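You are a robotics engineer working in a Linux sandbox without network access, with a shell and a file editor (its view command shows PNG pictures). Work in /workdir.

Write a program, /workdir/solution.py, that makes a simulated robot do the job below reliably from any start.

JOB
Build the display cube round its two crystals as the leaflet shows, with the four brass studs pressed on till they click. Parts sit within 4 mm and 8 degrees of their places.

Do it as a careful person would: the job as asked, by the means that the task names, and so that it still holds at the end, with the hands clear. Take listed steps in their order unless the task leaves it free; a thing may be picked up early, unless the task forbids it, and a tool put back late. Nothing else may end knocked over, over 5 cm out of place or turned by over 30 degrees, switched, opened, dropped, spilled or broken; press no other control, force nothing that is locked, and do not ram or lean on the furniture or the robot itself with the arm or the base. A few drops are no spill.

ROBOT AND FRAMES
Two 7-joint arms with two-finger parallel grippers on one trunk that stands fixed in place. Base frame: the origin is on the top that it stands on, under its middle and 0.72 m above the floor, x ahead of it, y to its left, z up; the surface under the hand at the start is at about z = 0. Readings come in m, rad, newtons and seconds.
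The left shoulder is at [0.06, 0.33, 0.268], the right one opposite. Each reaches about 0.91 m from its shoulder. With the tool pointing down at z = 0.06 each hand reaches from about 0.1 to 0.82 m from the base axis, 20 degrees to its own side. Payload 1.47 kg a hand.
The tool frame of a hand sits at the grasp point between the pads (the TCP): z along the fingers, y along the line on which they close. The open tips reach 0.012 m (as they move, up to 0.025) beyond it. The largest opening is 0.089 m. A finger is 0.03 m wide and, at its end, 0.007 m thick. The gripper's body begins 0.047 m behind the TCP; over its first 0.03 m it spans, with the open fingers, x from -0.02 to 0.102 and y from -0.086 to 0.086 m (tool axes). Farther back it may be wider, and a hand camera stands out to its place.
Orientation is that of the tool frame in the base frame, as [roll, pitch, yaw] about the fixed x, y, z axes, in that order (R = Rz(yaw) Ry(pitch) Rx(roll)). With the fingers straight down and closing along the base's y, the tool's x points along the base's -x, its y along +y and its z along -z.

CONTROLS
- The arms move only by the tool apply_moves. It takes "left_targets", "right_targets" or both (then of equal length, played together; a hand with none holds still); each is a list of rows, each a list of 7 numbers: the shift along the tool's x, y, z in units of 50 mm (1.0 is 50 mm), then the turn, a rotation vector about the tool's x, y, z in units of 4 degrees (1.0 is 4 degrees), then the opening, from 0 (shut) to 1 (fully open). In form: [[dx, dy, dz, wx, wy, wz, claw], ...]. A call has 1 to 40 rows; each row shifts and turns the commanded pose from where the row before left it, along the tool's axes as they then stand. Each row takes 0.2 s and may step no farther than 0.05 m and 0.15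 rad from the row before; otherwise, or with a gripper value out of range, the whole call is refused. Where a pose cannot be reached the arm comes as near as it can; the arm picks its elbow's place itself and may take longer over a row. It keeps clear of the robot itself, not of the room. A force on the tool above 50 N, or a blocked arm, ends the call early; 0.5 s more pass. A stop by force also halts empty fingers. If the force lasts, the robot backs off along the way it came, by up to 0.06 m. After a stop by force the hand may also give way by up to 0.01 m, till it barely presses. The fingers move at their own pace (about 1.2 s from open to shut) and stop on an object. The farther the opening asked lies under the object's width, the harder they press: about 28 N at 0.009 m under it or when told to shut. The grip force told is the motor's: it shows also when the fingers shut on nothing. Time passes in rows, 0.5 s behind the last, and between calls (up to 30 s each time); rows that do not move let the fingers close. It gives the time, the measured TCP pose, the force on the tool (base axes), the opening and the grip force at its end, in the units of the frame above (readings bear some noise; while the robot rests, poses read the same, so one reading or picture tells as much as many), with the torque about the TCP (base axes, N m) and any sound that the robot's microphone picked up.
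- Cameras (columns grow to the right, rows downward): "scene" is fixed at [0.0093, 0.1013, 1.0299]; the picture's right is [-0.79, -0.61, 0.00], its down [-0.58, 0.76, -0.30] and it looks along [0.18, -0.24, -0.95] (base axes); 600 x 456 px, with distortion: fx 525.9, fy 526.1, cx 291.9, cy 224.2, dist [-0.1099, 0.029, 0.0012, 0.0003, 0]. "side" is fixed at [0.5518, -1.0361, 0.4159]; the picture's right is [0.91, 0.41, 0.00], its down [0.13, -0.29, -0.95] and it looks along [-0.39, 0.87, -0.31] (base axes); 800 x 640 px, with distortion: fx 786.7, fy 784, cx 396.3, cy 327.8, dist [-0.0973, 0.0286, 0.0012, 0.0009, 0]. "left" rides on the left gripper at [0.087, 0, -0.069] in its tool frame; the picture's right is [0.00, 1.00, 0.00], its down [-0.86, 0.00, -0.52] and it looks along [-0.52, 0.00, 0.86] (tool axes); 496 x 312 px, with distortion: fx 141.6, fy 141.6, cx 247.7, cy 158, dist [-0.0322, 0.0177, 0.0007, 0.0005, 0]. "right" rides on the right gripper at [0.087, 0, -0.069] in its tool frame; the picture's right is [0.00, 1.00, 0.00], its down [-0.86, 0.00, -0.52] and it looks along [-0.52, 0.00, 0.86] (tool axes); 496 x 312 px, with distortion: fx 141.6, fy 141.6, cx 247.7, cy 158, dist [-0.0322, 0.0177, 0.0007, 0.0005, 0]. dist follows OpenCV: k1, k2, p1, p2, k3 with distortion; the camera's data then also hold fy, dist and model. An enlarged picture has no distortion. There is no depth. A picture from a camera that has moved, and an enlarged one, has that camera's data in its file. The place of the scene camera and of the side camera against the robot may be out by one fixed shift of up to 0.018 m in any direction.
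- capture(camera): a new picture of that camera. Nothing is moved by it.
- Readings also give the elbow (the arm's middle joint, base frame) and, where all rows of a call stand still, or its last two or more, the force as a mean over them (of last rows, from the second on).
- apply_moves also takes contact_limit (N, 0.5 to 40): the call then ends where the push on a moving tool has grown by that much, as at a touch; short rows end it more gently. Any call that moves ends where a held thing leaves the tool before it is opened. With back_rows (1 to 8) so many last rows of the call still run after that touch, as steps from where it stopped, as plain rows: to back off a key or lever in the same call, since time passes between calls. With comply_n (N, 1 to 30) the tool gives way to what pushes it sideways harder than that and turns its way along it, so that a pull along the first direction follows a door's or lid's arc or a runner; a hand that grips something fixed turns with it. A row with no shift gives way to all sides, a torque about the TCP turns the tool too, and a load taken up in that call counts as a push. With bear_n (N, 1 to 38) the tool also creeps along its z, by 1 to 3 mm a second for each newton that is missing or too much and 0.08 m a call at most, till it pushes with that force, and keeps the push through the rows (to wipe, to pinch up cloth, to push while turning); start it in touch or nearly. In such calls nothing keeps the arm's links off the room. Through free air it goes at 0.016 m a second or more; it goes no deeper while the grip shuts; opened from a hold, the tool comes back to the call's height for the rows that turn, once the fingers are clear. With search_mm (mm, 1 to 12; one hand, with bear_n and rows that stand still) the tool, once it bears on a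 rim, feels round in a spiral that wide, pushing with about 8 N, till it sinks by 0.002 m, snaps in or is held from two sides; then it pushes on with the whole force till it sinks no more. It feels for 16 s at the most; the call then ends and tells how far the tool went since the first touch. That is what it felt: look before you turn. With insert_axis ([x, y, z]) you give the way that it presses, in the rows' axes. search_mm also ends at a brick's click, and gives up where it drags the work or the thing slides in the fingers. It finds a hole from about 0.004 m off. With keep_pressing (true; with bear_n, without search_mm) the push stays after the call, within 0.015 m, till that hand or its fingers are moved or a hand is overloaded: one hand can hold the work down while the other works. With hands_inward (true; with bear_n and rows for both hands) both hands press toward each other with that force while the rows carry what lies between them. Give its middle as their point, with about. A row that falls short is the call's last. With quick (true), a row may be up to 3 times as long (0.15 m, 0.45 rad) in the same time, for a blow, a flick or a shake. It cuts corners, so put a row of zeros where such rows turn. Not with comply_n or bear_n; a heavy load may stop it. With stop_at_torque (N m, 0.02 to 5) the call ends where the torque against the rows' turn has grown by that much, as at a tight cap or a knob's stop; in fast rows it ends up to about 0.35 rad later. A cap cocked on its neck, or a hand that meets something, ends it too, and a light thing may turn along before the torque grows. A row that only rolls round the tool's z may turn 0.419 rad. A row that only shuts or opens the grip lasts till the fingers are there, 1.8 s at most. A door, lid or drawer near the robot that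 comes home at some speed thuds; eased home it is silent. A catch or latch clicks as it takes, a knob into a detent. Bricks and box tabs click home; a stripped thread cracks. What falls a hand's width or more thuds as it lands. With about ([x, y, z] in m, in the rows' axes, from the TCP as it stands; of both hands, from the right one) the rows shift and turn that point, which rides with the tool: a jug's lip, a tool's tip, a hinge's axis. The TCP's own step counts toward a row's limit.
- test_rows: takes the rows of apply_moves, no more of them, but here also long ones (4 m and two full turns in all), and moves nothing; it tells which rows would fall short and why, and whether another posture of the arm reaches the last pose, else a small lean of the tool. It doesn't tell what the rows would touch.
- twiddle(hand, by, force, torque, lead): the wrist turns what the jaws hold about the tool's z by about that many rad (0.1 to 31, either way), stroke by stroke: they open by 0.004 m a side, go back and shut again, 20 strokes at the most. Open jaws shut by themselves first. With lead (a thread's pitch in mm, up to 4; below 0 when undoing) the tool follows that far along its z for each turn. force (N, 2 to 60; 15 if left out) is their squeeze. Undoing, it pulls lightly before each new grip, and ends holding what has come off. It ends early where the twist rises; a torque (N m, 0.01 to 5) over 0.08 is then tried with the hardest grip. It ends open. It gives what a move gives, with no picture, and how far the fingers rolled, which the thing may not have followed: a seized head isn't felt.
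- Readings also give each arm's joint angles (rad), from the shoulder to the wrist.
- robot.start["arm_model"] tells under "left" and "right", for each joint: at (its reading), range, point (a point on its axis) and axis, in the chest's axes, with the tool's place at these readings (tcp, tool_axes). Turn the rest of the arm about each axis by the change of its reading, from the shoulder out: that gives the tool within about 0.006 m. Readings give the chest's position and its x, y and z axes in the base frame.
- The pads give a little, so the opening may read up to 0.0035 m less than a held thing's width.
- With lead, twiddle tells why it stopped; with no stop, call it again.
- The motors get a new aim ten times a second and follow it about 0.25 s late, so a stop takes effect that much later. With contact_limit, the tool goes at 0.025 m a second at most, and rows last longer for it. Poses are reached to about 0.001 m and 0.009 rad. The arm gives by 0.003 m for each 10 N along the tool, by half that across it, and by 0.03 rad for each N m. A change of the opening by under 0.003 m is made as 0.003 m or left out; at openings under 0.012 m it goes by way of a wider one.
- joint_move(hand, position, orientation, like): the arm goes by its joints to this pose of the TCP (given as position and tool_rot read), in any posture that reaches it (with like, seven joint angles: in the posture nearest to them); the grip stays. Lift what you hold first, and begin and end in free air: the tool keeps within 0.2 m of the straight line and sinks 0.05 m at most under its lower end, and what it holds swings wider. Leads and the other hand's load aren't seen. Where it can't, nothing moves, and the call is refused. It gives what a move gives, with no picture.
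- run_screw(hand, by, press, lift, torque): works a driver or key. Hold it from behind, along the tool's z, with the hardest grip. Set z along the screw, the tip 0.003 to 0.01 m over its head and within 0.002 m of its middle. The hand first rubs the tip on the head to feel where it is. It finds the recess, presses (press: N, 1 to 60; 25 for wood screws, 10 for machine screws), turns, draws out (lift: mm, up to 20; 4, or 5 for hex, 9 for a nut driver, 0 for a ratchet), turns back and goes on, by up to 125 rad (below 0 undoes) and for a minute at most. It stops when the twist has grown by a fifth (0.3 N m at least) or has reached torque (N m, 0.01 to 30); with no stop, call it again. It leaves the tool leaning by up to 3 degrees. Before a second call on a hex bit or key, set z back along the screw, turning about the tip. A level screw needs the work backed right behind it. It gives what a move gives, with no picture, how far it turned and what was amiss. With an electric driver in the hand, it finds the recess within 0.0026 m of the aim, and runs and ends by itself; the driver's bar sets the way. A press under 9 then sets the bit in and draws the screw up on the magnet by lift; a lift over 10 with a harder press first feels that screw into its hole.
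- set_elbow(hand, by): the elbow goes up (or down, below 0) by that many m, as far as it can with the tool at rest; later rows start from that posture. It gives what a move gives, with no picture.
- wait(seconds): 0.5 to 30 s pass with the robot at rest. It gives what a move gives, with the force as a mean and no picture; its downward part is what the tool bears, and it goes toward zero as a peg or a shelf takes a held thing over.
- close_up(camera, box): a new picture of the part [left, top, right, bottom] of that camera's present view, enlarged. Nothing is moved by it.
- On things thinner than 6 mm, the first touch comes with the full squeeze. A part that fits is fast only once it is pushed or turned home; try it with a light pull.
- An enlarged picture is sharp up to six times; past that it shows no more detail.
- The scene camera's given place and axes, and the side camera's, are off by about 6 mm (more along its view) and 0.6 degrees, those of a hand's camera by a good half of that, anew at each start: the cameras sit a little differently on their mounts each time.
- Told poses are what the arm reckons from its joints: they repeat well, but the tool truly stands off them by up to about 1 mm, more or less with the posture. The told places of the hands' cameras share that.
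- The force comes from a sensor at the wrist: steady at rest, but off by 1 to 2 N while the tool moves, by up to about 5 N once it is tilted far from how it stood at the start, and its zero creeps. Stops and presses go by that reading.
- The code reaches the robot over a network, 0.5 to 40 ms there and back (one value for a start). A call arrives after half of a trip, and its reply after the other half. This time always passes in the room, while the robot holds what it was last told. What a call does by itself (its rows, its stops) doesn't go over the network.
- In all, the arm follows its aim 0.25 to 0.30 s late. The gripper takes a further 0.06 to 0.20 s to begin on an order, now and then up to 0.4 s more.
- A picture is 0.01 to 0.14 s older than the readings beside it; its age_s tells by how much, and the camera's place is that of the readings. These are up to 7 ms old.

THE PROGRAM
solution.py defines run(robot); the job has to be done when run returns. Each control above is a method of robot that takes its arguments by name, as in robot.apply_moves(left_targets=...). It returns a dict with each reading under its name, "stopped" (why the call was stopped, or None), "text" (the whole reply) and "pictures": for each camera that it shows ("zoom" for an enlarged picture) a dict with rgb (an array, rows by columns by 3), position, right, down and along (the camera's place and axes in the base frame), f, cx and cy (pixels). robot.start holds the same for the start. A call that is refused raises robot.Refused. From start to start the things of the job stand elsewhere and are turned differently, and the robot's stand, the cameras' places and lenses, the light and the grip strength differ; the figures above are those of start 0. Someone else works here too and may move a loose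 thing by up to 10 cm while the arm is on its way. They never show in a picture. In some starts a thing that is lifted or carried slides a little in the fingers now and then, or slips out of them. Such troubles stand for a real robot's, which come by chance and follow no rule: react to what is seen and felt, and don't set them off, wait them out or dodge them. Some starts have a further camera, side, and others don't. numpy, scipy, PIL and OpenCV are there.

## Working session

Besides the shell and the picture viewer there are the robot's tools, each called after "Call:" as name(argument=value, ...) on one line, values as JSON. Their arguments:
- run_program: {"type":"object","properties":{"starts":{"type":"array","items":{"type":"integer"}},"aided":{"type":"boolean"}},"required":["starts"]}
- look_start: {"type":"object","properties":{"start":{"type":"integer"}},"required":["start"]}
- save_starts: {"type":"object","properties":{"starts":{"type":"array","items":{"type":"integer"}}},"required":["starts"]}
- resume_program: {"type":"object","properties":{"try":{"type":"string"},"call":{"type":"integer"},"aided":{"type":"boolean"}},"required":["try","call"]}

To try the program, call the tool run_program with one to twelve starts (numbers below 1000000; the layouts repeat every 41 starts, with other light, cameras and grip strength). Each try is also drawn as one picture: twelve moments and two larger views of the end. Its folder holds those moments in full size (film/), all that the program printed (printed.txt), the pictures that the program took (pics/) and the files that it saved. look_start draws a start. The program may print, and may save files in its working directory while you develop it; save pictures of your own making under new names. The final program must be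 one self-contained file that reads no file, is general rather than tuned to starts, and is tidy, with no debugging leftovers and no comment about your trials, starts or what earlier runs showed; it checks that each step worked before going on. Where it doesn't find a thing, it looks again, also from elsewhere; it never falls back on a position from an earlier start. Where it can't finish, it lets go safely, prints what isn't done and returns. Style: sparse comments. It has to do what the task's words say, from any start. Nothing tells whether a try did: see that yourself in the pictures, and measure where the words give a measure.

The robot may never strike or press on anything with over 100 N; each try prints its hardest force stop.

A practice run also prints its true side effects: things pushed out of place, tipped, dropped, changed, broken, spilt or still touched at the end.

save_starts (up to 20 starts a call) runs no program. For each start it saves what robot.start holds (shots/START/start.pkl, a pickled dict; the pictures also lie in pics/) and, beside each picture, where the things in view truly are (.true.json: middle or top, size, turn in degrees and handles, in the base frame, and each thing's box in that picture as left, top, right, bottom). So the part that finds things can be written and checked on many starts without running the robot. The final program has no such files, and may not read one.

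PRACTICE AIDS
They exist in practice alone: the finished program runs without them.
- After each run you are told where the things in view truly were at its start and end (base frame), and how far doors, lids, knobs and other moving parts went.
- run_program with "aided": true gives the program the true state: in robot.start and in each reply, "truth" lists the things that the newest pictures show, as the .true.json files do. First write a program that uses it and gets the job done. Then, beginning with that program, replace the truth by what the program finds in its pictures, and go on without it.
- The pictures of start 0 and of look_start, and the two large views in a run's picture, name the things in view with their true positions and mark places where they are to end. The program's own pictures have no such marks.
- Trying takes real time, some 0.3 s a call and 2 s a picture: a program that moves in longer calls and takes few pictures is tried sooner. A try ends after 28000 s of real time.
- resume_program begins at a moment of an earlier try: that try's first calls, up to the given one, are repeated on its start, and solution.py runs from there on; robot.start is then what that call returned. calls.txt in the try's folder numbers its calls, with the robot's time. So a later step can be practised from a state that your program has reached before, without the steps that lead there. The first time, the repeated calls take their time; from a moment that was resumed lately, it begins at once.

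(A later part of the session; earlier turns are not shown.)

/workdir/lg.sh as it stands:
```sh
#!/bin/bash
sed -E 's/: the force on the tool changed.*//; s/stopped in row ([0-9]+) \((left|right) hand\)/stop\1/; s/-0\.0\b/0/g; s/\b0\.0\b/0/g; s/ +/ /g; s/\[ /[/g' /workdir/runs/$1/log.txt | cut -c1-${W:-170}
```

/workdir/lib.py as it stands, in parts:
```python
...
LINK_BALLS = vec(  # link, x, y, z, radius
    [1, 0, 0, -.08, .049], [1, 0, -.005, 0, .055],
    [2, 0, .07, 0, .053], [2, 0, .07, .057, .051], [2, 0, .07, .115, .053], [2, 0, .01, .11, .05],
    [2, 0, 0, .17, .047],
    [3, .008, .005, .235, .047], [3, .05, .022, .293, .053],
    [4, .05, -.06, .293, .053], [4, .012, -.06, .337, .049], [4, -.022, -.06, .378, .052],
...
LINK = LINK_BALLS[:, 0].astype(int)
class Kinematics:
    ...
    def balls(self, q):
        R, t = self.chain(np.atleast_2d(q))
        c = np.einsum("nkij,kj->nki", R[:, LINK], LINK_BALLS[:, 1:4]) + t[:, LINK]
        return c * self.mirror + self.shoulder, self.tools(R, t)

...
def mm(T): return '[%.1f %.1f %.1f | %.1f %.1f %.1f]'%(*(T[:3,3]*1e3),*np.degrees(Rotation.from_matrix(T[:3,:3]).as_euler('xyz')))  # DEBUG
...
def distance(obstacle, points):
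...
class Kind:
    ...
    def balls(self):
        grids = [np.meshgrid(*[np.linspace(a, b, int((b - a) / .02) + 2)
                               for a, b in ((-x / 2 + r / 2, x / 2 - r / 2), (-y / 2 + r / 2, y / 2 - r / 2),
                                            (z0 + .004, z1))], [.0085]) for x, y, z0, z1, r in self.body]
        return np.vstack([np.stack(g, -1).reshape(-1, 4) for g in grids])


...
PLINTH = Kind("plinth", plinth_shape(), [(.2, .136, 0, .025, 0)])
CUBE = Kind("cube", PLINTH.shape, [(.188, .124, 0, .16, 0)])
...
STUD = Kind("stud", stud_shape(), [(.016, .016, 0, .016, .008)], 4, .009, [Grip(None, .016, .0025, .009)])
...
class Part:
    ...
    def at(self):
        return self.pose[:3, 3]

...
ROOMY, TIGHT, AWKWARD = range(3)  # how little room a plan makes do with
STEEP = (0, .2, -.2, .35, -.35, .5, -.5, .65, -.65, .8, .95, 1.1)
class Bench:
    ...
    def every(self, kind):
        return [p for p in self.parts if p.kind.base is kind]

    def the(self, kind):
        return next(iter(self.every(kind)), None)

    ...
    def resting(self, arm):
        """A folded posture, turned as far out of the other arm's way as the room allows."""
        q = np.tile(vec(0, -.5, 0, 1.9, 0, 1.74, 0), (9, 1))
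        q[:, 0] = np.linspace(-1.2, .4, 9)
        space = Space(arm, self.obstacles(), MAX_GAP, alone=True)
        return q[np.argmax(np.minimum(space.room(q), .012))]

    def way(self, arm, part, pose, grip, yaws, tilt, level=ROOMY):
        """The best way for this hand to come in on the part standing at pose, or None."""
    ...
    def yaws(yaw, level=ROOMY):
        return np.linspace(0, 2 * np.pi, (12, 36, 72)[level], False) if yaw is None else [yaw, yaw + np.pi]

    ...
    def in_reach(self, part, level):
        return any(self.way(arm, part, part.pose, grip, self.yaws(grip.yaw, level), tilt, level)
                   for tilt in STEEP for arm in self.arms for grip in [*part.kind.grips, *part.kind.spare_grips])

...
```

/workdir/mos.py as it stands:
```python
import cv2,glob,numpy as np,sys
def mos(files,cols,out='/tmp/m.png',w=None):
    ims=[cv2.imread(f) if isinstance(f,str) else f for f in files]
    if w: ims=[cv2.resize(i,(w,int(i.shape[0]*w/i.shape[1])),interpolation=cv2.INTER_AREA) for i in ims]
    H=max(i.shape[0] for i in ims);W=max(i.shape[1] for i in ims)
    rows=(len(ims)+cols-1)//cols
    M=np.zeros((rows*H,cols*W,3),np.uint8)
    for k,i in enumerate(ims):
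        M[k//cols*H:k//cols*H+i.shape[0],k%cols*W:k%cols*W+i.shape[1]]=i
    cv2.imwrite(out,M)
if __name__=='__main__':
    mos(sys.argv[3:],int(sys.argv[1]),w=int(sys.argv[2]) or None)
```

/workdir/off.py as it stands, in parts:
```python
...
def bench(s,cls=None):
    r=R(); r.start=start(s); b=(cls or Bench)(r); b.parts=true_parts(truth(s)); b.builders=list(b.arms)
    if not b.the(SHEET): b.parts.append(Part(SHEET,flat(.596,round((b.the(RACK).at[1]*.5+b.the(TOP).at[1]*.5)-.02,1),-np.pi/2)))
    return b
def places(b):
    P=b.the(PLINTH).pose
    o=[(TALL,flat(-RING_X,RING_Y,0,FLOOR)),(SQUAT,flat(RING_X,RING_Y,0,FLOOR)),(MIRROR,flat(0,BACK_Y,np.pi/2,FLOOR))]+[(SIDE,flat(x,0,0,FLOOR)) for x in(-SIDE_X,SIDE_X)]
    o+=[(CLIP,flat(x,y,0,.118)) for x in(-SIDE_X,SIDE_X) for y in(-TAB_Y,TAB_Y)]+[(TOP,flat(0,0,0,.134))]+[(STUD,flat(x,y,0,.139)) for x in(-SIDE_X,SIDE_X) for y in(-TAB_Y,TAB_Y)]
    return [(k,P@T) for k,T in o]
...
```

View /tmp/m.png

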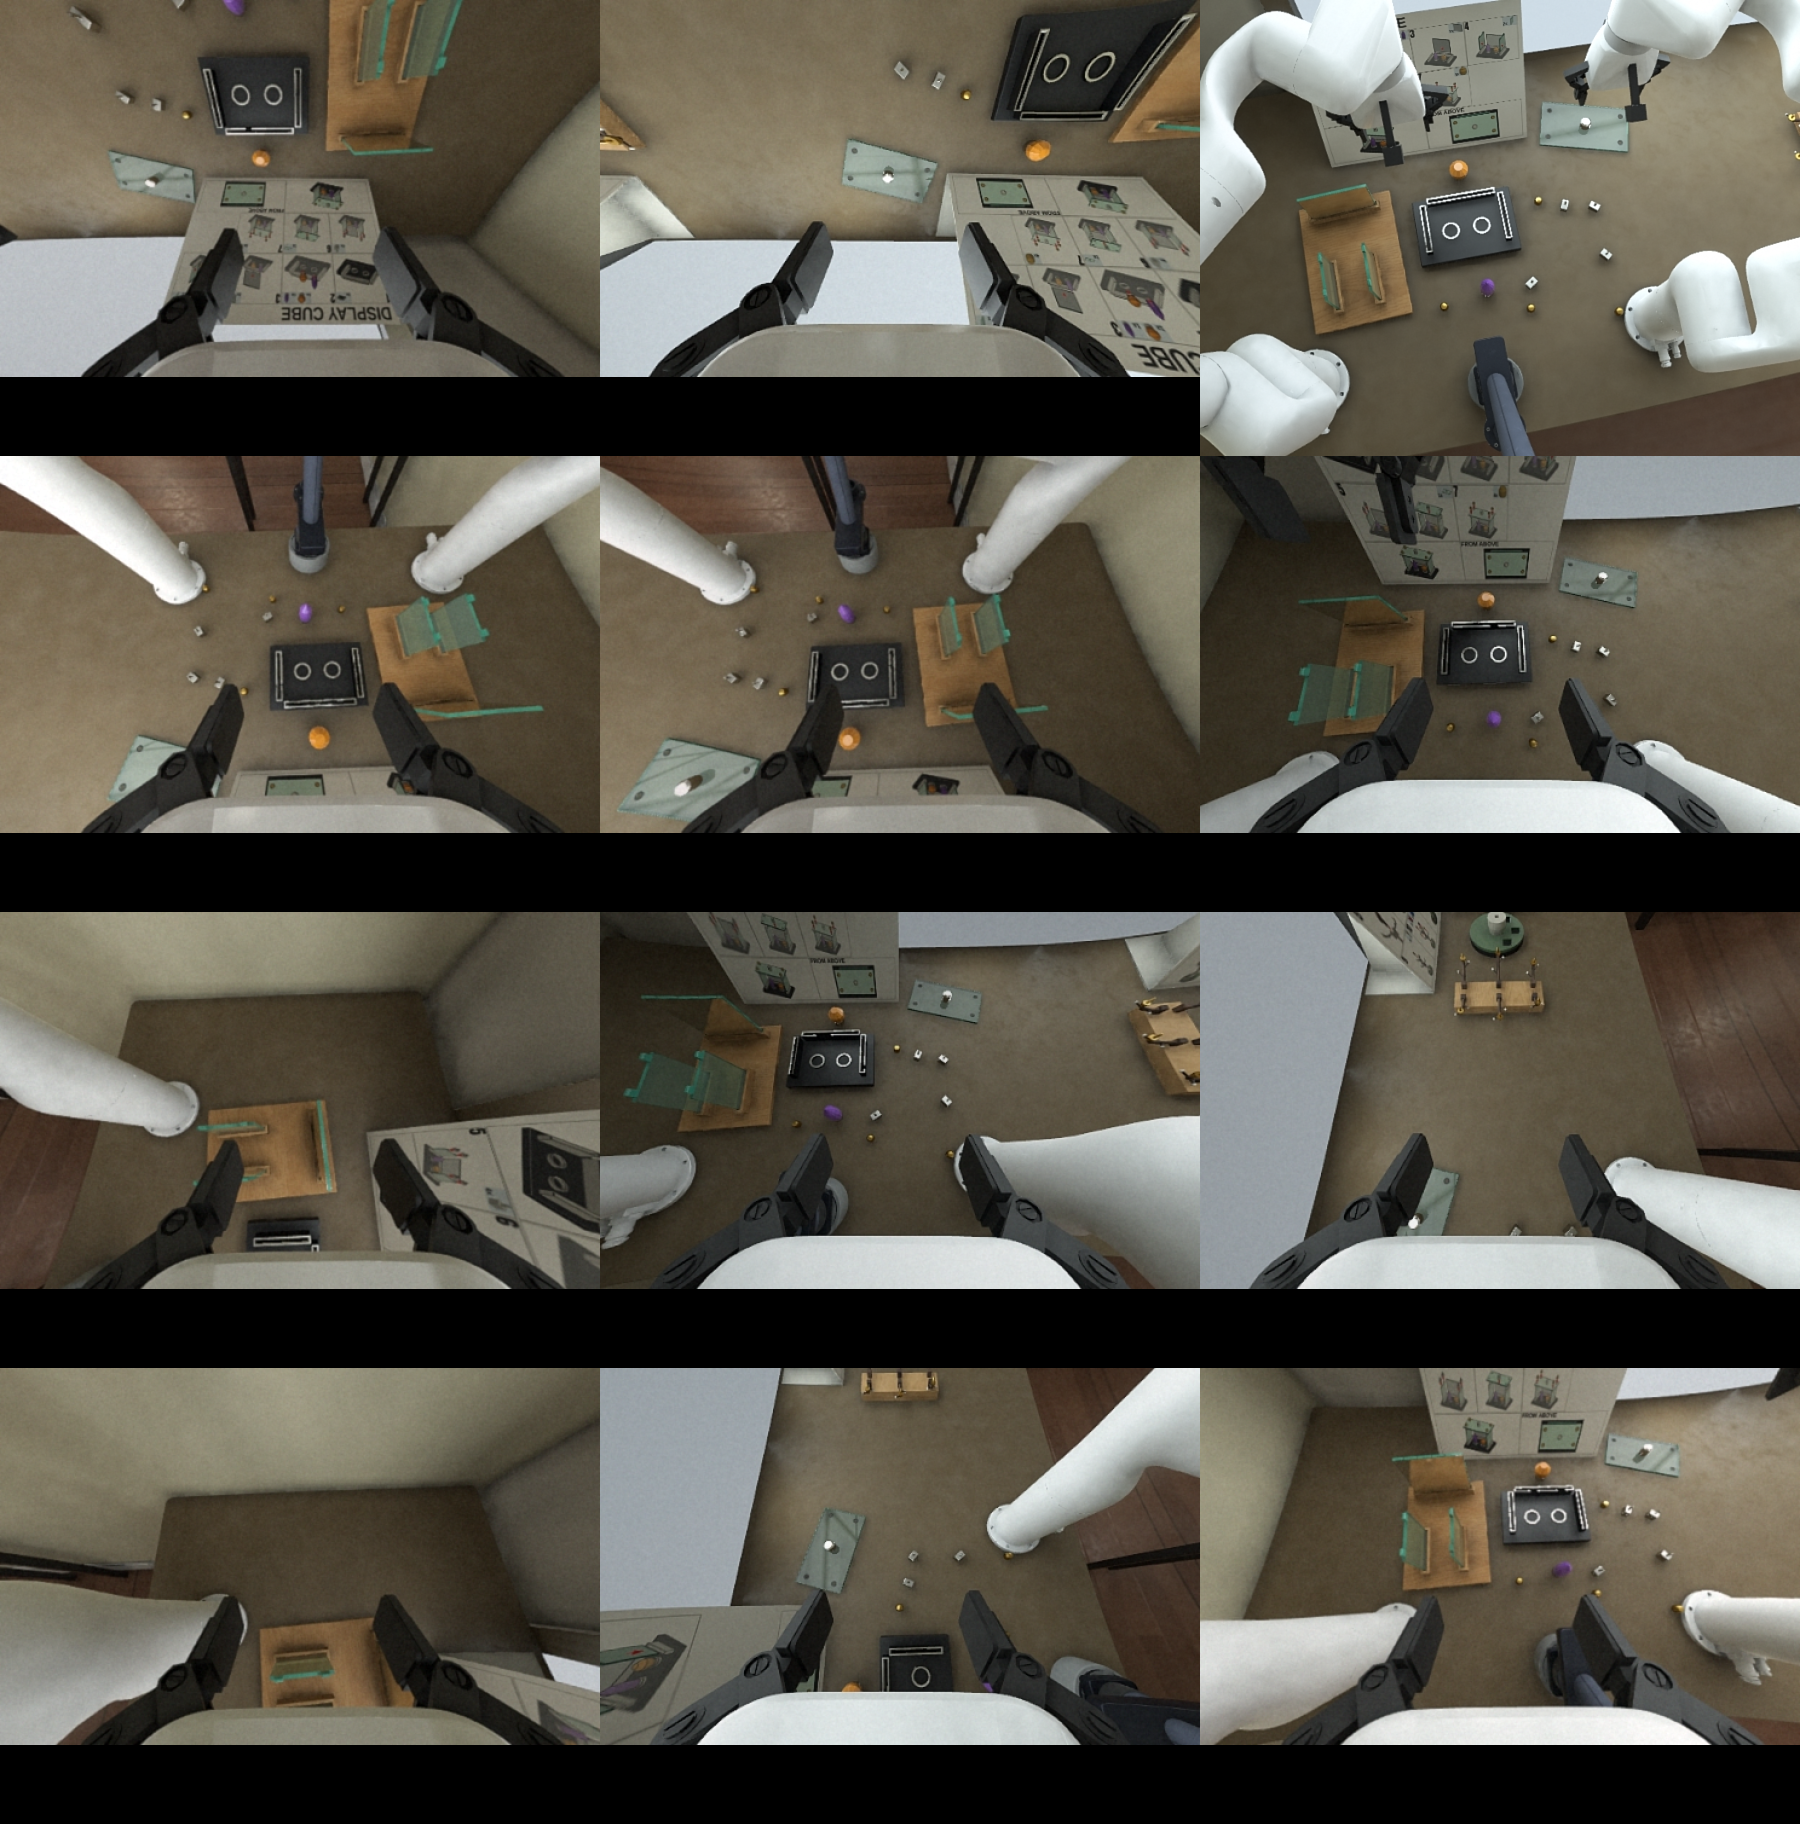

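```bash
cd /workdir; sed -n '1,/^def seek_plinth/p' src/g_see.py; cd runs/026_start24; python /workdir/mos.py 4 400 $(ls *examine_stud.jpg *examine_clip.jpg *examine_top*.jpg| tail -12); W=170 ../../lg.sh 026_start24 | grep -B6 -A10 "LOST the top" | grep -v REFUSED
```

```text
# ---------------------------------------------------------------- finding things in pictures

CELL = .005
GRID = np.stack(np.meshgrid(np.arange(-.25, 1.0, CELL), np.arange(-1.0, 1.0, CELL), [0.0]), -1)[:, :, 0]
SURFACE = {PLINTH: FLOOR, RACK: RACK_FLOOR, TOP: GLASS}
TABLE = vec(.06, -.15, 4.7)
TINTS = {  # red, blue and brightness against the table's, and their spreads
    PLINTH: ((-.1, .17, -.6), (.07, .08, .45)), RACK: ((.16, -.22, .3), (.07, .11, .45)),
    TOP: ((-.17, .11, .3), (.06, .07, .45)), SHEET: ((-.075, .11, .28), (.04, .05, .3))}


def hidden(eye, points, balls):
    """Which points lie behind any of the balls, seen from eye."""
    rays, centres = (points - eye).astype(np.float32), (balls[:, :3] - eye).astype(np.float32)
    along = unit(rays) @ centres.T
    aside = (centres ** 2).sum(1) - along ** 2
    return ((along > 0) & (along < norm(rays)[:, None] + balls[:, 3]) & (aside < balls[:, 3] ** 2)).any(1)


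def in_sight(view, points, balls):
    eye = view.T[:3, 3]
    seen = ~hidden(eye, points, balls)
    for solid, T in gripper_screens(view):
        seen &= ~solid.hides(put(inv(T), points), put(inv(T), eye))
    return seen


def silhouette(view, solids, pose, margin=0.0):
    mask = np.zeros(view.rgb.shape[:2], np.uint8)
    for solid in solids:
        points = round_about(put(pose, solid.rings.reshape(-1, 3)), margin)
        if (put(inv(view.T), points)[:, 2] > .01).all():
            cv2.fillConvexPoly(mask, cv2.convexHull(view.pixels(points).round().astype(np.int32)), 1)
    return mask > 0


class Look:
    """A picture, where the robot leaves it open, and its colours against the table's."""

    def __init__(self, view, balls, table=None):
        self.view = view
        uv = np.stack(np.meshgrid(*[np.arange(1.5, n, 4) for n in view.size]), -1)
        self.ground = view.on_level(uv, 0.0).reshape(*uv.shape[:2], 3)
        seen = in_sight(view, self.ground.reshape(-1, 3), balls).reshape(uv.shape[:2])
        view.open = self.fine(cv2.erode(seen.astype(np.float32), np.ones((3, 3)))) > .5
        tone = np.dstack([*view.chroma(), np.log(cv2.GaussianBlur(view.layer("bright"), (0, 0), .7) + 14)])
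        if table is None:
            samples = self.coarse(tone)[seen & (norm((self.ground[..., :2] - [.22, 0]) / [.24, .6]) < 1)]
            table = np.median(np.vstack([samples, TABLE]), 0)
            for width in (.07, .05, .04):
                alike = samples[norm(samples[:, :2] - table[:2]) < width]
                table = np.median(alike, 0) if len(alike) > 20 else table
        self.table, self.tone = table, (tone - table).astype(np.float32)

    def fine(self, image):
        return cv2.resize(image.astype(np.float32), self.view.rgb.shape[1::-1])

    def coarse(self, image):
        return cv2.resize(image.astype(np.float32), self.ground.shape[1::-1], interpolation=cv2.INTER_AREA)

    def likeness(self, centre, spread):
        return np.exp(-.25 * (((self.tone - centre) / spread) ** 2).sum(-1) ** 1.5).astype(np.float32)

    def from_above(self, image, z):
        uv = self.view.pixels(GRID + z * UP).astype(np.float32)
        return cv2.remap(image * self.view.open, uv[..., 0], uv[..., 1], cv2.INTER_LINEAR)

    def blobs(self, bare, z=0.0):
        """Patches of a bare surface at height z that differ in colour from what is round them: kind, pixels, middle."""
        tone, share, table = self.coarse(self.tone), self.coarse(bare), np.median(self.tone[bare], 0) if z else 0
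        for spread in (3, 1.5, 1):
            weight = share * np.exp(-norm((tone - table) / vec(.04, .05, .25) / spread) ** 2 / 2) + 1e-6
            table = cv2.GaussianBlur(tone * weight[..., None], (0, 0), 5) / cv2.GaussianBlur(weight, (0, 0), 5)[..., None]
        red, blue, bright = np.moveaxis(cv2.GaussianBlur(self.tone - self.fine(table), (0, 0), 1), -1, 0)
        tints = {TALL: (blue > .3) & (red > .08), STUD: red - blue > .22,
                 CLIP: (blue - red > .11 - np.maximum(bright - .2, 0) / 3) & (np.abs(blue + red - .1) < .16) & (bright > -.35)}
        for kind, tint in tints.items():
            tint = cv2.morphologyEx((tint & bare).astype(np.uint8), cv2.MORPH_CLOSE, np.ones((3, 3)))
            _, labels, stats, middles = cv2.connectedComponentsWithStats(tint)
            depths = put(inv(self.view.T), self.view.on_level(middles, z + .012))[:, 2]
            areas = stats[:, cv2.CC_STAT_AREA] * (depths / self.view.f[0]) ** 2
            for k in np.flatnonzero((areas[1:] > 6e-5) & (areas[1:] < 3e-3)) + 1:
                yield SQUAT if kind is STUD and areas[k] > 6.5e-4 else kind, labels == k, middles[k]


def patches(kind):
    """Level oblongs (z, size x, size y, middle y, weight) that show the kind's colour, or the table round it."""
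    if kind is SHEET:
        found = [(0, .42, .04, -.12, -1.5)]
        for z in (.02, .06, .11, .18):
            y = put(LEAFLET, [0, z / LEAFLET[2, 1], 0])[1]
            found += [(z, .42, .025, y, 2), (z, .5, .025, y, -1)]
        return found
    x, y, *_ = kind.body[0]
    return [(SURFACE[kind], *patch) for patch in ((x, y, 0, 2), (x + .05, y + .05, 0, -1))]


def scan(kind, looks, allowed, count=4):
    """The poses on the table at which the pictures show most of the kind's colour and least round it."""
    shapes = patches(kind)
    evidence = [look.likeness(*TINTS[kind]) - look.likeness(0, (.045, .055, .5)) for look in looks]
    maps = {}
    for z in {s[0] for s in shapes}:
        seen = sum(look.from_above(np.ones_like(e), z) for look, e in zip(looks, evidence))
        maps[z] = sum(look.from_above(e, z) for look, e in zip(looks, evidence)) / np.maximum(seen, 1)
    reach = int((kind.radius + .05) / CELL)
    cells = np.stack(np.meshgrid(*[np.arange(-reach, reach + 1) * CELL] * 2), -1)
    yaws = np.radians(np.arange(-165, -14, 5) if kind is SHEET else np.arange(0, 180, 5))
    scores = []
    for yaw in yaws:
        local = cells @ rz(yaw)[:2, :2]
        kernels = {z: sum(w * (np.abs(local - [0, y]) < vec(sx, sy) / 2).all(-1)
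                          for level, sx, sy, y, w in shapes if level == z).astype(np.float32) for z in maps}
        scores.append(sum(cv2.filter2D(maps[z], -1, k, borderType=cv2.BORDER_CONSTANT) for z, k in kernels.items())
                      / sum(np.abs(k).sum() for k in kernels.values()))
    best, turn = np.where(allowed, np.max(scores, 0), -1), np.argmax(scores, 0)
    found = []
    for _ in range(count):
        k = np.unravel_index(best.argmax(), best.shape)
        found.append((best[k], flat(*GRID[k][:2], yaws[turn[k]])))
        best[norm(GRID - GRID[k]) < .05] = -1
    return found


Sighting = namedtuple("Sighting", "merit kind pose")


def align(kind, views, pose, reach, step, turns=None, screens=()):
    """Seeks a part near pose by its edges; turns are in degrees, and all round if left out."""
    if turns is None:
        turns = [0] if kind.round else np.arange(0, 360, min(80 * step / kind.radius, 15))
    score, pose = sweep(kind.shape, views, pose, reach, step, np.radians(turns), screens)
    give = (2 * step, 2 * step, 1e-5, 1e-5, 1e-5, 1e-5 if kind.round else .06)
    windows = (.001 + 1.2 * step, .0008 + .7 * step, .001 + .5 * step)
    pose, quality = fit(kind.shape, views, pose, give, windows, screens)
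    return Sighting(score * quality, kind, pose)


def seek_plinth(view, pose):
 measure clip [77.5 -32.0 118.0 | -0.7 -0.1 -178.8] 0.86 TRUE[1.1 -1.1 -0. ] t0
pick top pane 0 right -0.2 0.022 0.016 [] 860.0
 sight top pane [379.4 1.7 0 | 0 0 92.3] off [5.2 -1.9 0 | 0 0 0] 0.53 0.5 TRUE[-0.7 1.4 0.5] t0
pick top pane 0 right -0.2 0.022 0.016 [] 865.5
 sight top pane [379.9 1.3 0 | 0 0 92.3] off [-0.4 -0.6 0 | 0 0 0.1] 0.52 0.5 TRUE[-0.3 2. 0.5] t0
 gap 0 [0.2 0.2 0.2] [0.2 0 -0.1 | 0 -0.1 -0.2] None
LOST the top pane is not where it was
 TRUTH top pane [((0.365, 0.088, 0.014), 0)]
outlook left [342.6 280.3 384.1 | -165.2 0.3 -176.2] 2 5 882.1
 seen top pane 0.34 [365.6 87.2 0 | 0 0 92.3]
pick top pane 0 right -0.2 0.022 0.016 [] 882.1
 sight top pane [365.3 89.3 0 | 0 0 92.6] off [2.1 0.2 0 | 0 0 0.4] 0.68 0.85 TRUE[-1.2 0.4 0.5] t0
 gap 0.022 [0.2 0.6 0.6] [-0.3 0.2 -0.3 | 0 0.1 -0.2] None
 grip [-0.3 -0.5 0 | 0 0 0] 0.46 TRUE[-0.7 0.9 0.5] t0
 lifted 0.022 [0.3 0. -1. ] None
 measure plinth [0.6 1.5 0 | 0 0 0.1] 0.75 TRUE[-1.7 0. 0. ] t0
 load 0 0.89 0.022 TRUE[-0.3 0.8 -0. ] t0ls: cannot access '*examine_top*.jpg': No such file or directory
```

View /tmp/m.png

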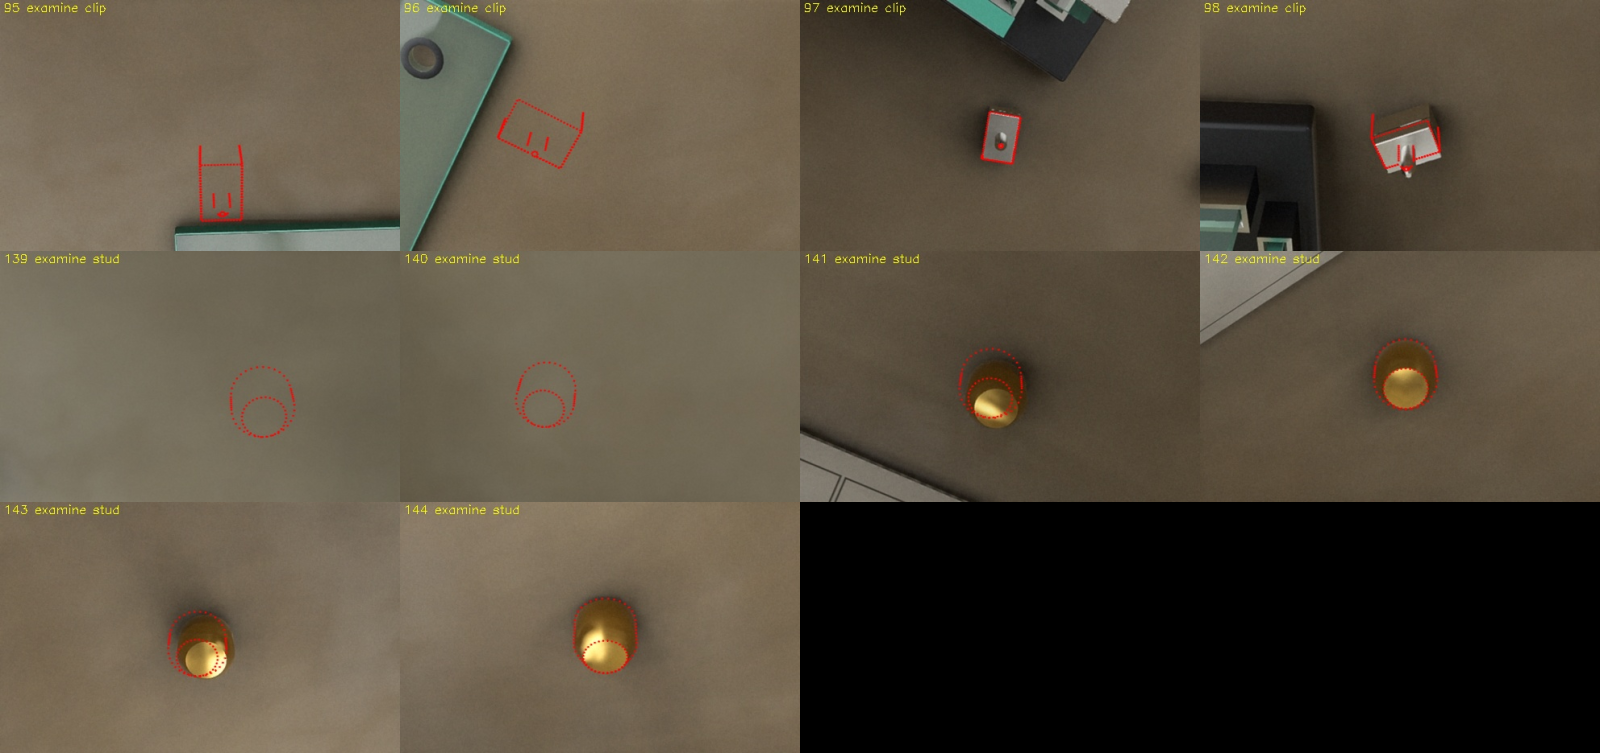

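```bash
cd /workdir; cat > /tmp/c.py <<'E'
import sys; sys.path.insert(0,'/workdir')
from off import *
b=bench(1,Job)
for a in b.arms: a.q=b.resting(a)
p=min(b.every(STUD),key=lambda p:p.at[0])
for stage in (0,2):
  for k,T in places(b)[:stage]:
    q=[q for q in b.every(k) if not q.placed][0]; q.pose,q.placed=T,True
  for lev in (TIGHT,AWKWARD):
    print(stage,lev,[(a.name,t) for t in STEEP for a in b.arms if b.way(a,p,p.pose,STUD.grips[0],b.yaws(None,lev),t,lev)])
b.parts.append(Part(CUBE,b.the(PLINTH).pose)); print([b.in_reach(p,l) for l in (TIGHT,AWKWARD)])
b=bench(24,Job)
for arm in b.arms:
  for q in ([1.0072,-1.0456,-0.0576,2.272,-0.9314,1.4301,1.7186],):
    c,T=arm.kin.balls(np.array(q)); d=np.min([distance(o,c[0])-LINK_BALLS[:,4] for o in b.stand],0); print(arm.name,mm(T[0]),d.round(3),LINK)
E
python /tmp/c.py; grep -n "joint_move\|close_up" runs/026_start24/calls.txt | awk '$2>640 && $2<677' | head -20 | tr '\n' ';'; W=170 ./lg.sh 026_start1 | grep -E "^(reviewed|pick stud)"; W=900 ./lg.sh 026_start1 | grep reviewed | sed "s/np.float64//g; s/' *)/)/g; s/('//g; s/', '/ /g; s/ t0//g"
```

```text
0 1 [('left', 0.65), ('right', 0.65), ('left', 0.8), ('right', 0.8)]
0 2 [('left', 0.65), ('right', 0.65), ('left', 0.8), ('right', 0.8)]
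2 1 []
2 2 []
[False, False]
left [349.9 260.3 544.9 | 136.5 -41.0 66.0] [-0.031  0.043  0.047  0.081  0.119  0.11   0.161  0.222  0.288  0.294  0.329  0.358  0.363  0.328  0.293  0.283  0.266  0.238  0.201  0.189  0.182  0.238  0.198] [1 1 2 2 2 2 2 3 3 4 4 4 4 4 5 5 5 5 6 6 6 6 6]
right [349.9 -260.3 544.9 | -136.5 -41.0 -66.0] [-0.031  0.043  0.047  0.081  0.119  0.11   0.161  0.222  0.288  0.294  0.329  0.358  0.363  0.328  0.293  0.283  0.266  0.238  0.201  0.189  0.182  0.238  0.198] [1 1 2 2 2 2 2 3 3 4 4 4 4 4 5 5 5 5 6 6 6 6 6]
396:396 646.3 s joint_move;397:397 646.3 s close_up;399:399 650.8 s joint_move;400:400 650.8 s close_up;402:402 657.6 s joint_move;403:403 661.9 s joint_move;404:404 663.9 s joint_move;405:405 665.5 s joint_move;406:406 666.8 s joint_move;407:407 668.4 s joint_move;408:408 669.8 s joint_move;409:409 670.9 s joint_move;410:410 672.0 s joint_move;411:411 673.1 s joint_move;412:412 674.5 s joint_move;413:413 675.9 s joint_move;415:415 675.9 s close_up;416:416 676.0 s close_up;417:417 676.0 s close_up;418:418 676.1 s close_up;reviewed ('le', '') ('pl', 'TRUE[-0.4 -0.3 -0. ] t0') ('to', 'TRUE[-0.5 1.9 0.5] t0') ('ra', 'OLD[0.7 0.6 -0. ] t0') ('mi', 'TRUE[1. -1.5 -0. ] t0') ('si', 'TRUE[1.2 0.9 
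pick stud 0 left -0.2 0.016 0.016 [] 708.0
pick stud 0 left 0 0.016 0.016 [] 752.8
pick stud 0 left -0.2 0.016 0.016 [] 799.8
reviewed le ) pl TRUE[-0.4 -0.3 -0. ]) to TRUE[-0.5 1.9 0.5]) ra OLD[0.7 0.6 -0. ]) mi TRUE[1. -1.5 -0. ]) si TRUE[1.2 0.9 0.5]) si TRUE[0.5 -0. 0.5]) st TRUE[-1.1 -0.2 0. ]) st TRUE[-1.6 0.7 -0. ]) st TRUE[0.1 1.3 -0. ]) ta TRUE[-1.3 0. 0. ]) cl TRUE[0.2 0.2 0. ]) cl TRUE[0.3 -0.7 -0. ]) sq TRUE[2. -0.5 0.5]) cl TRUE[1.4 0.7 0. ]) cl TRUE[0.9 -0.4 0. ]) st TRUE[0.7 0.4 -0. ])
```

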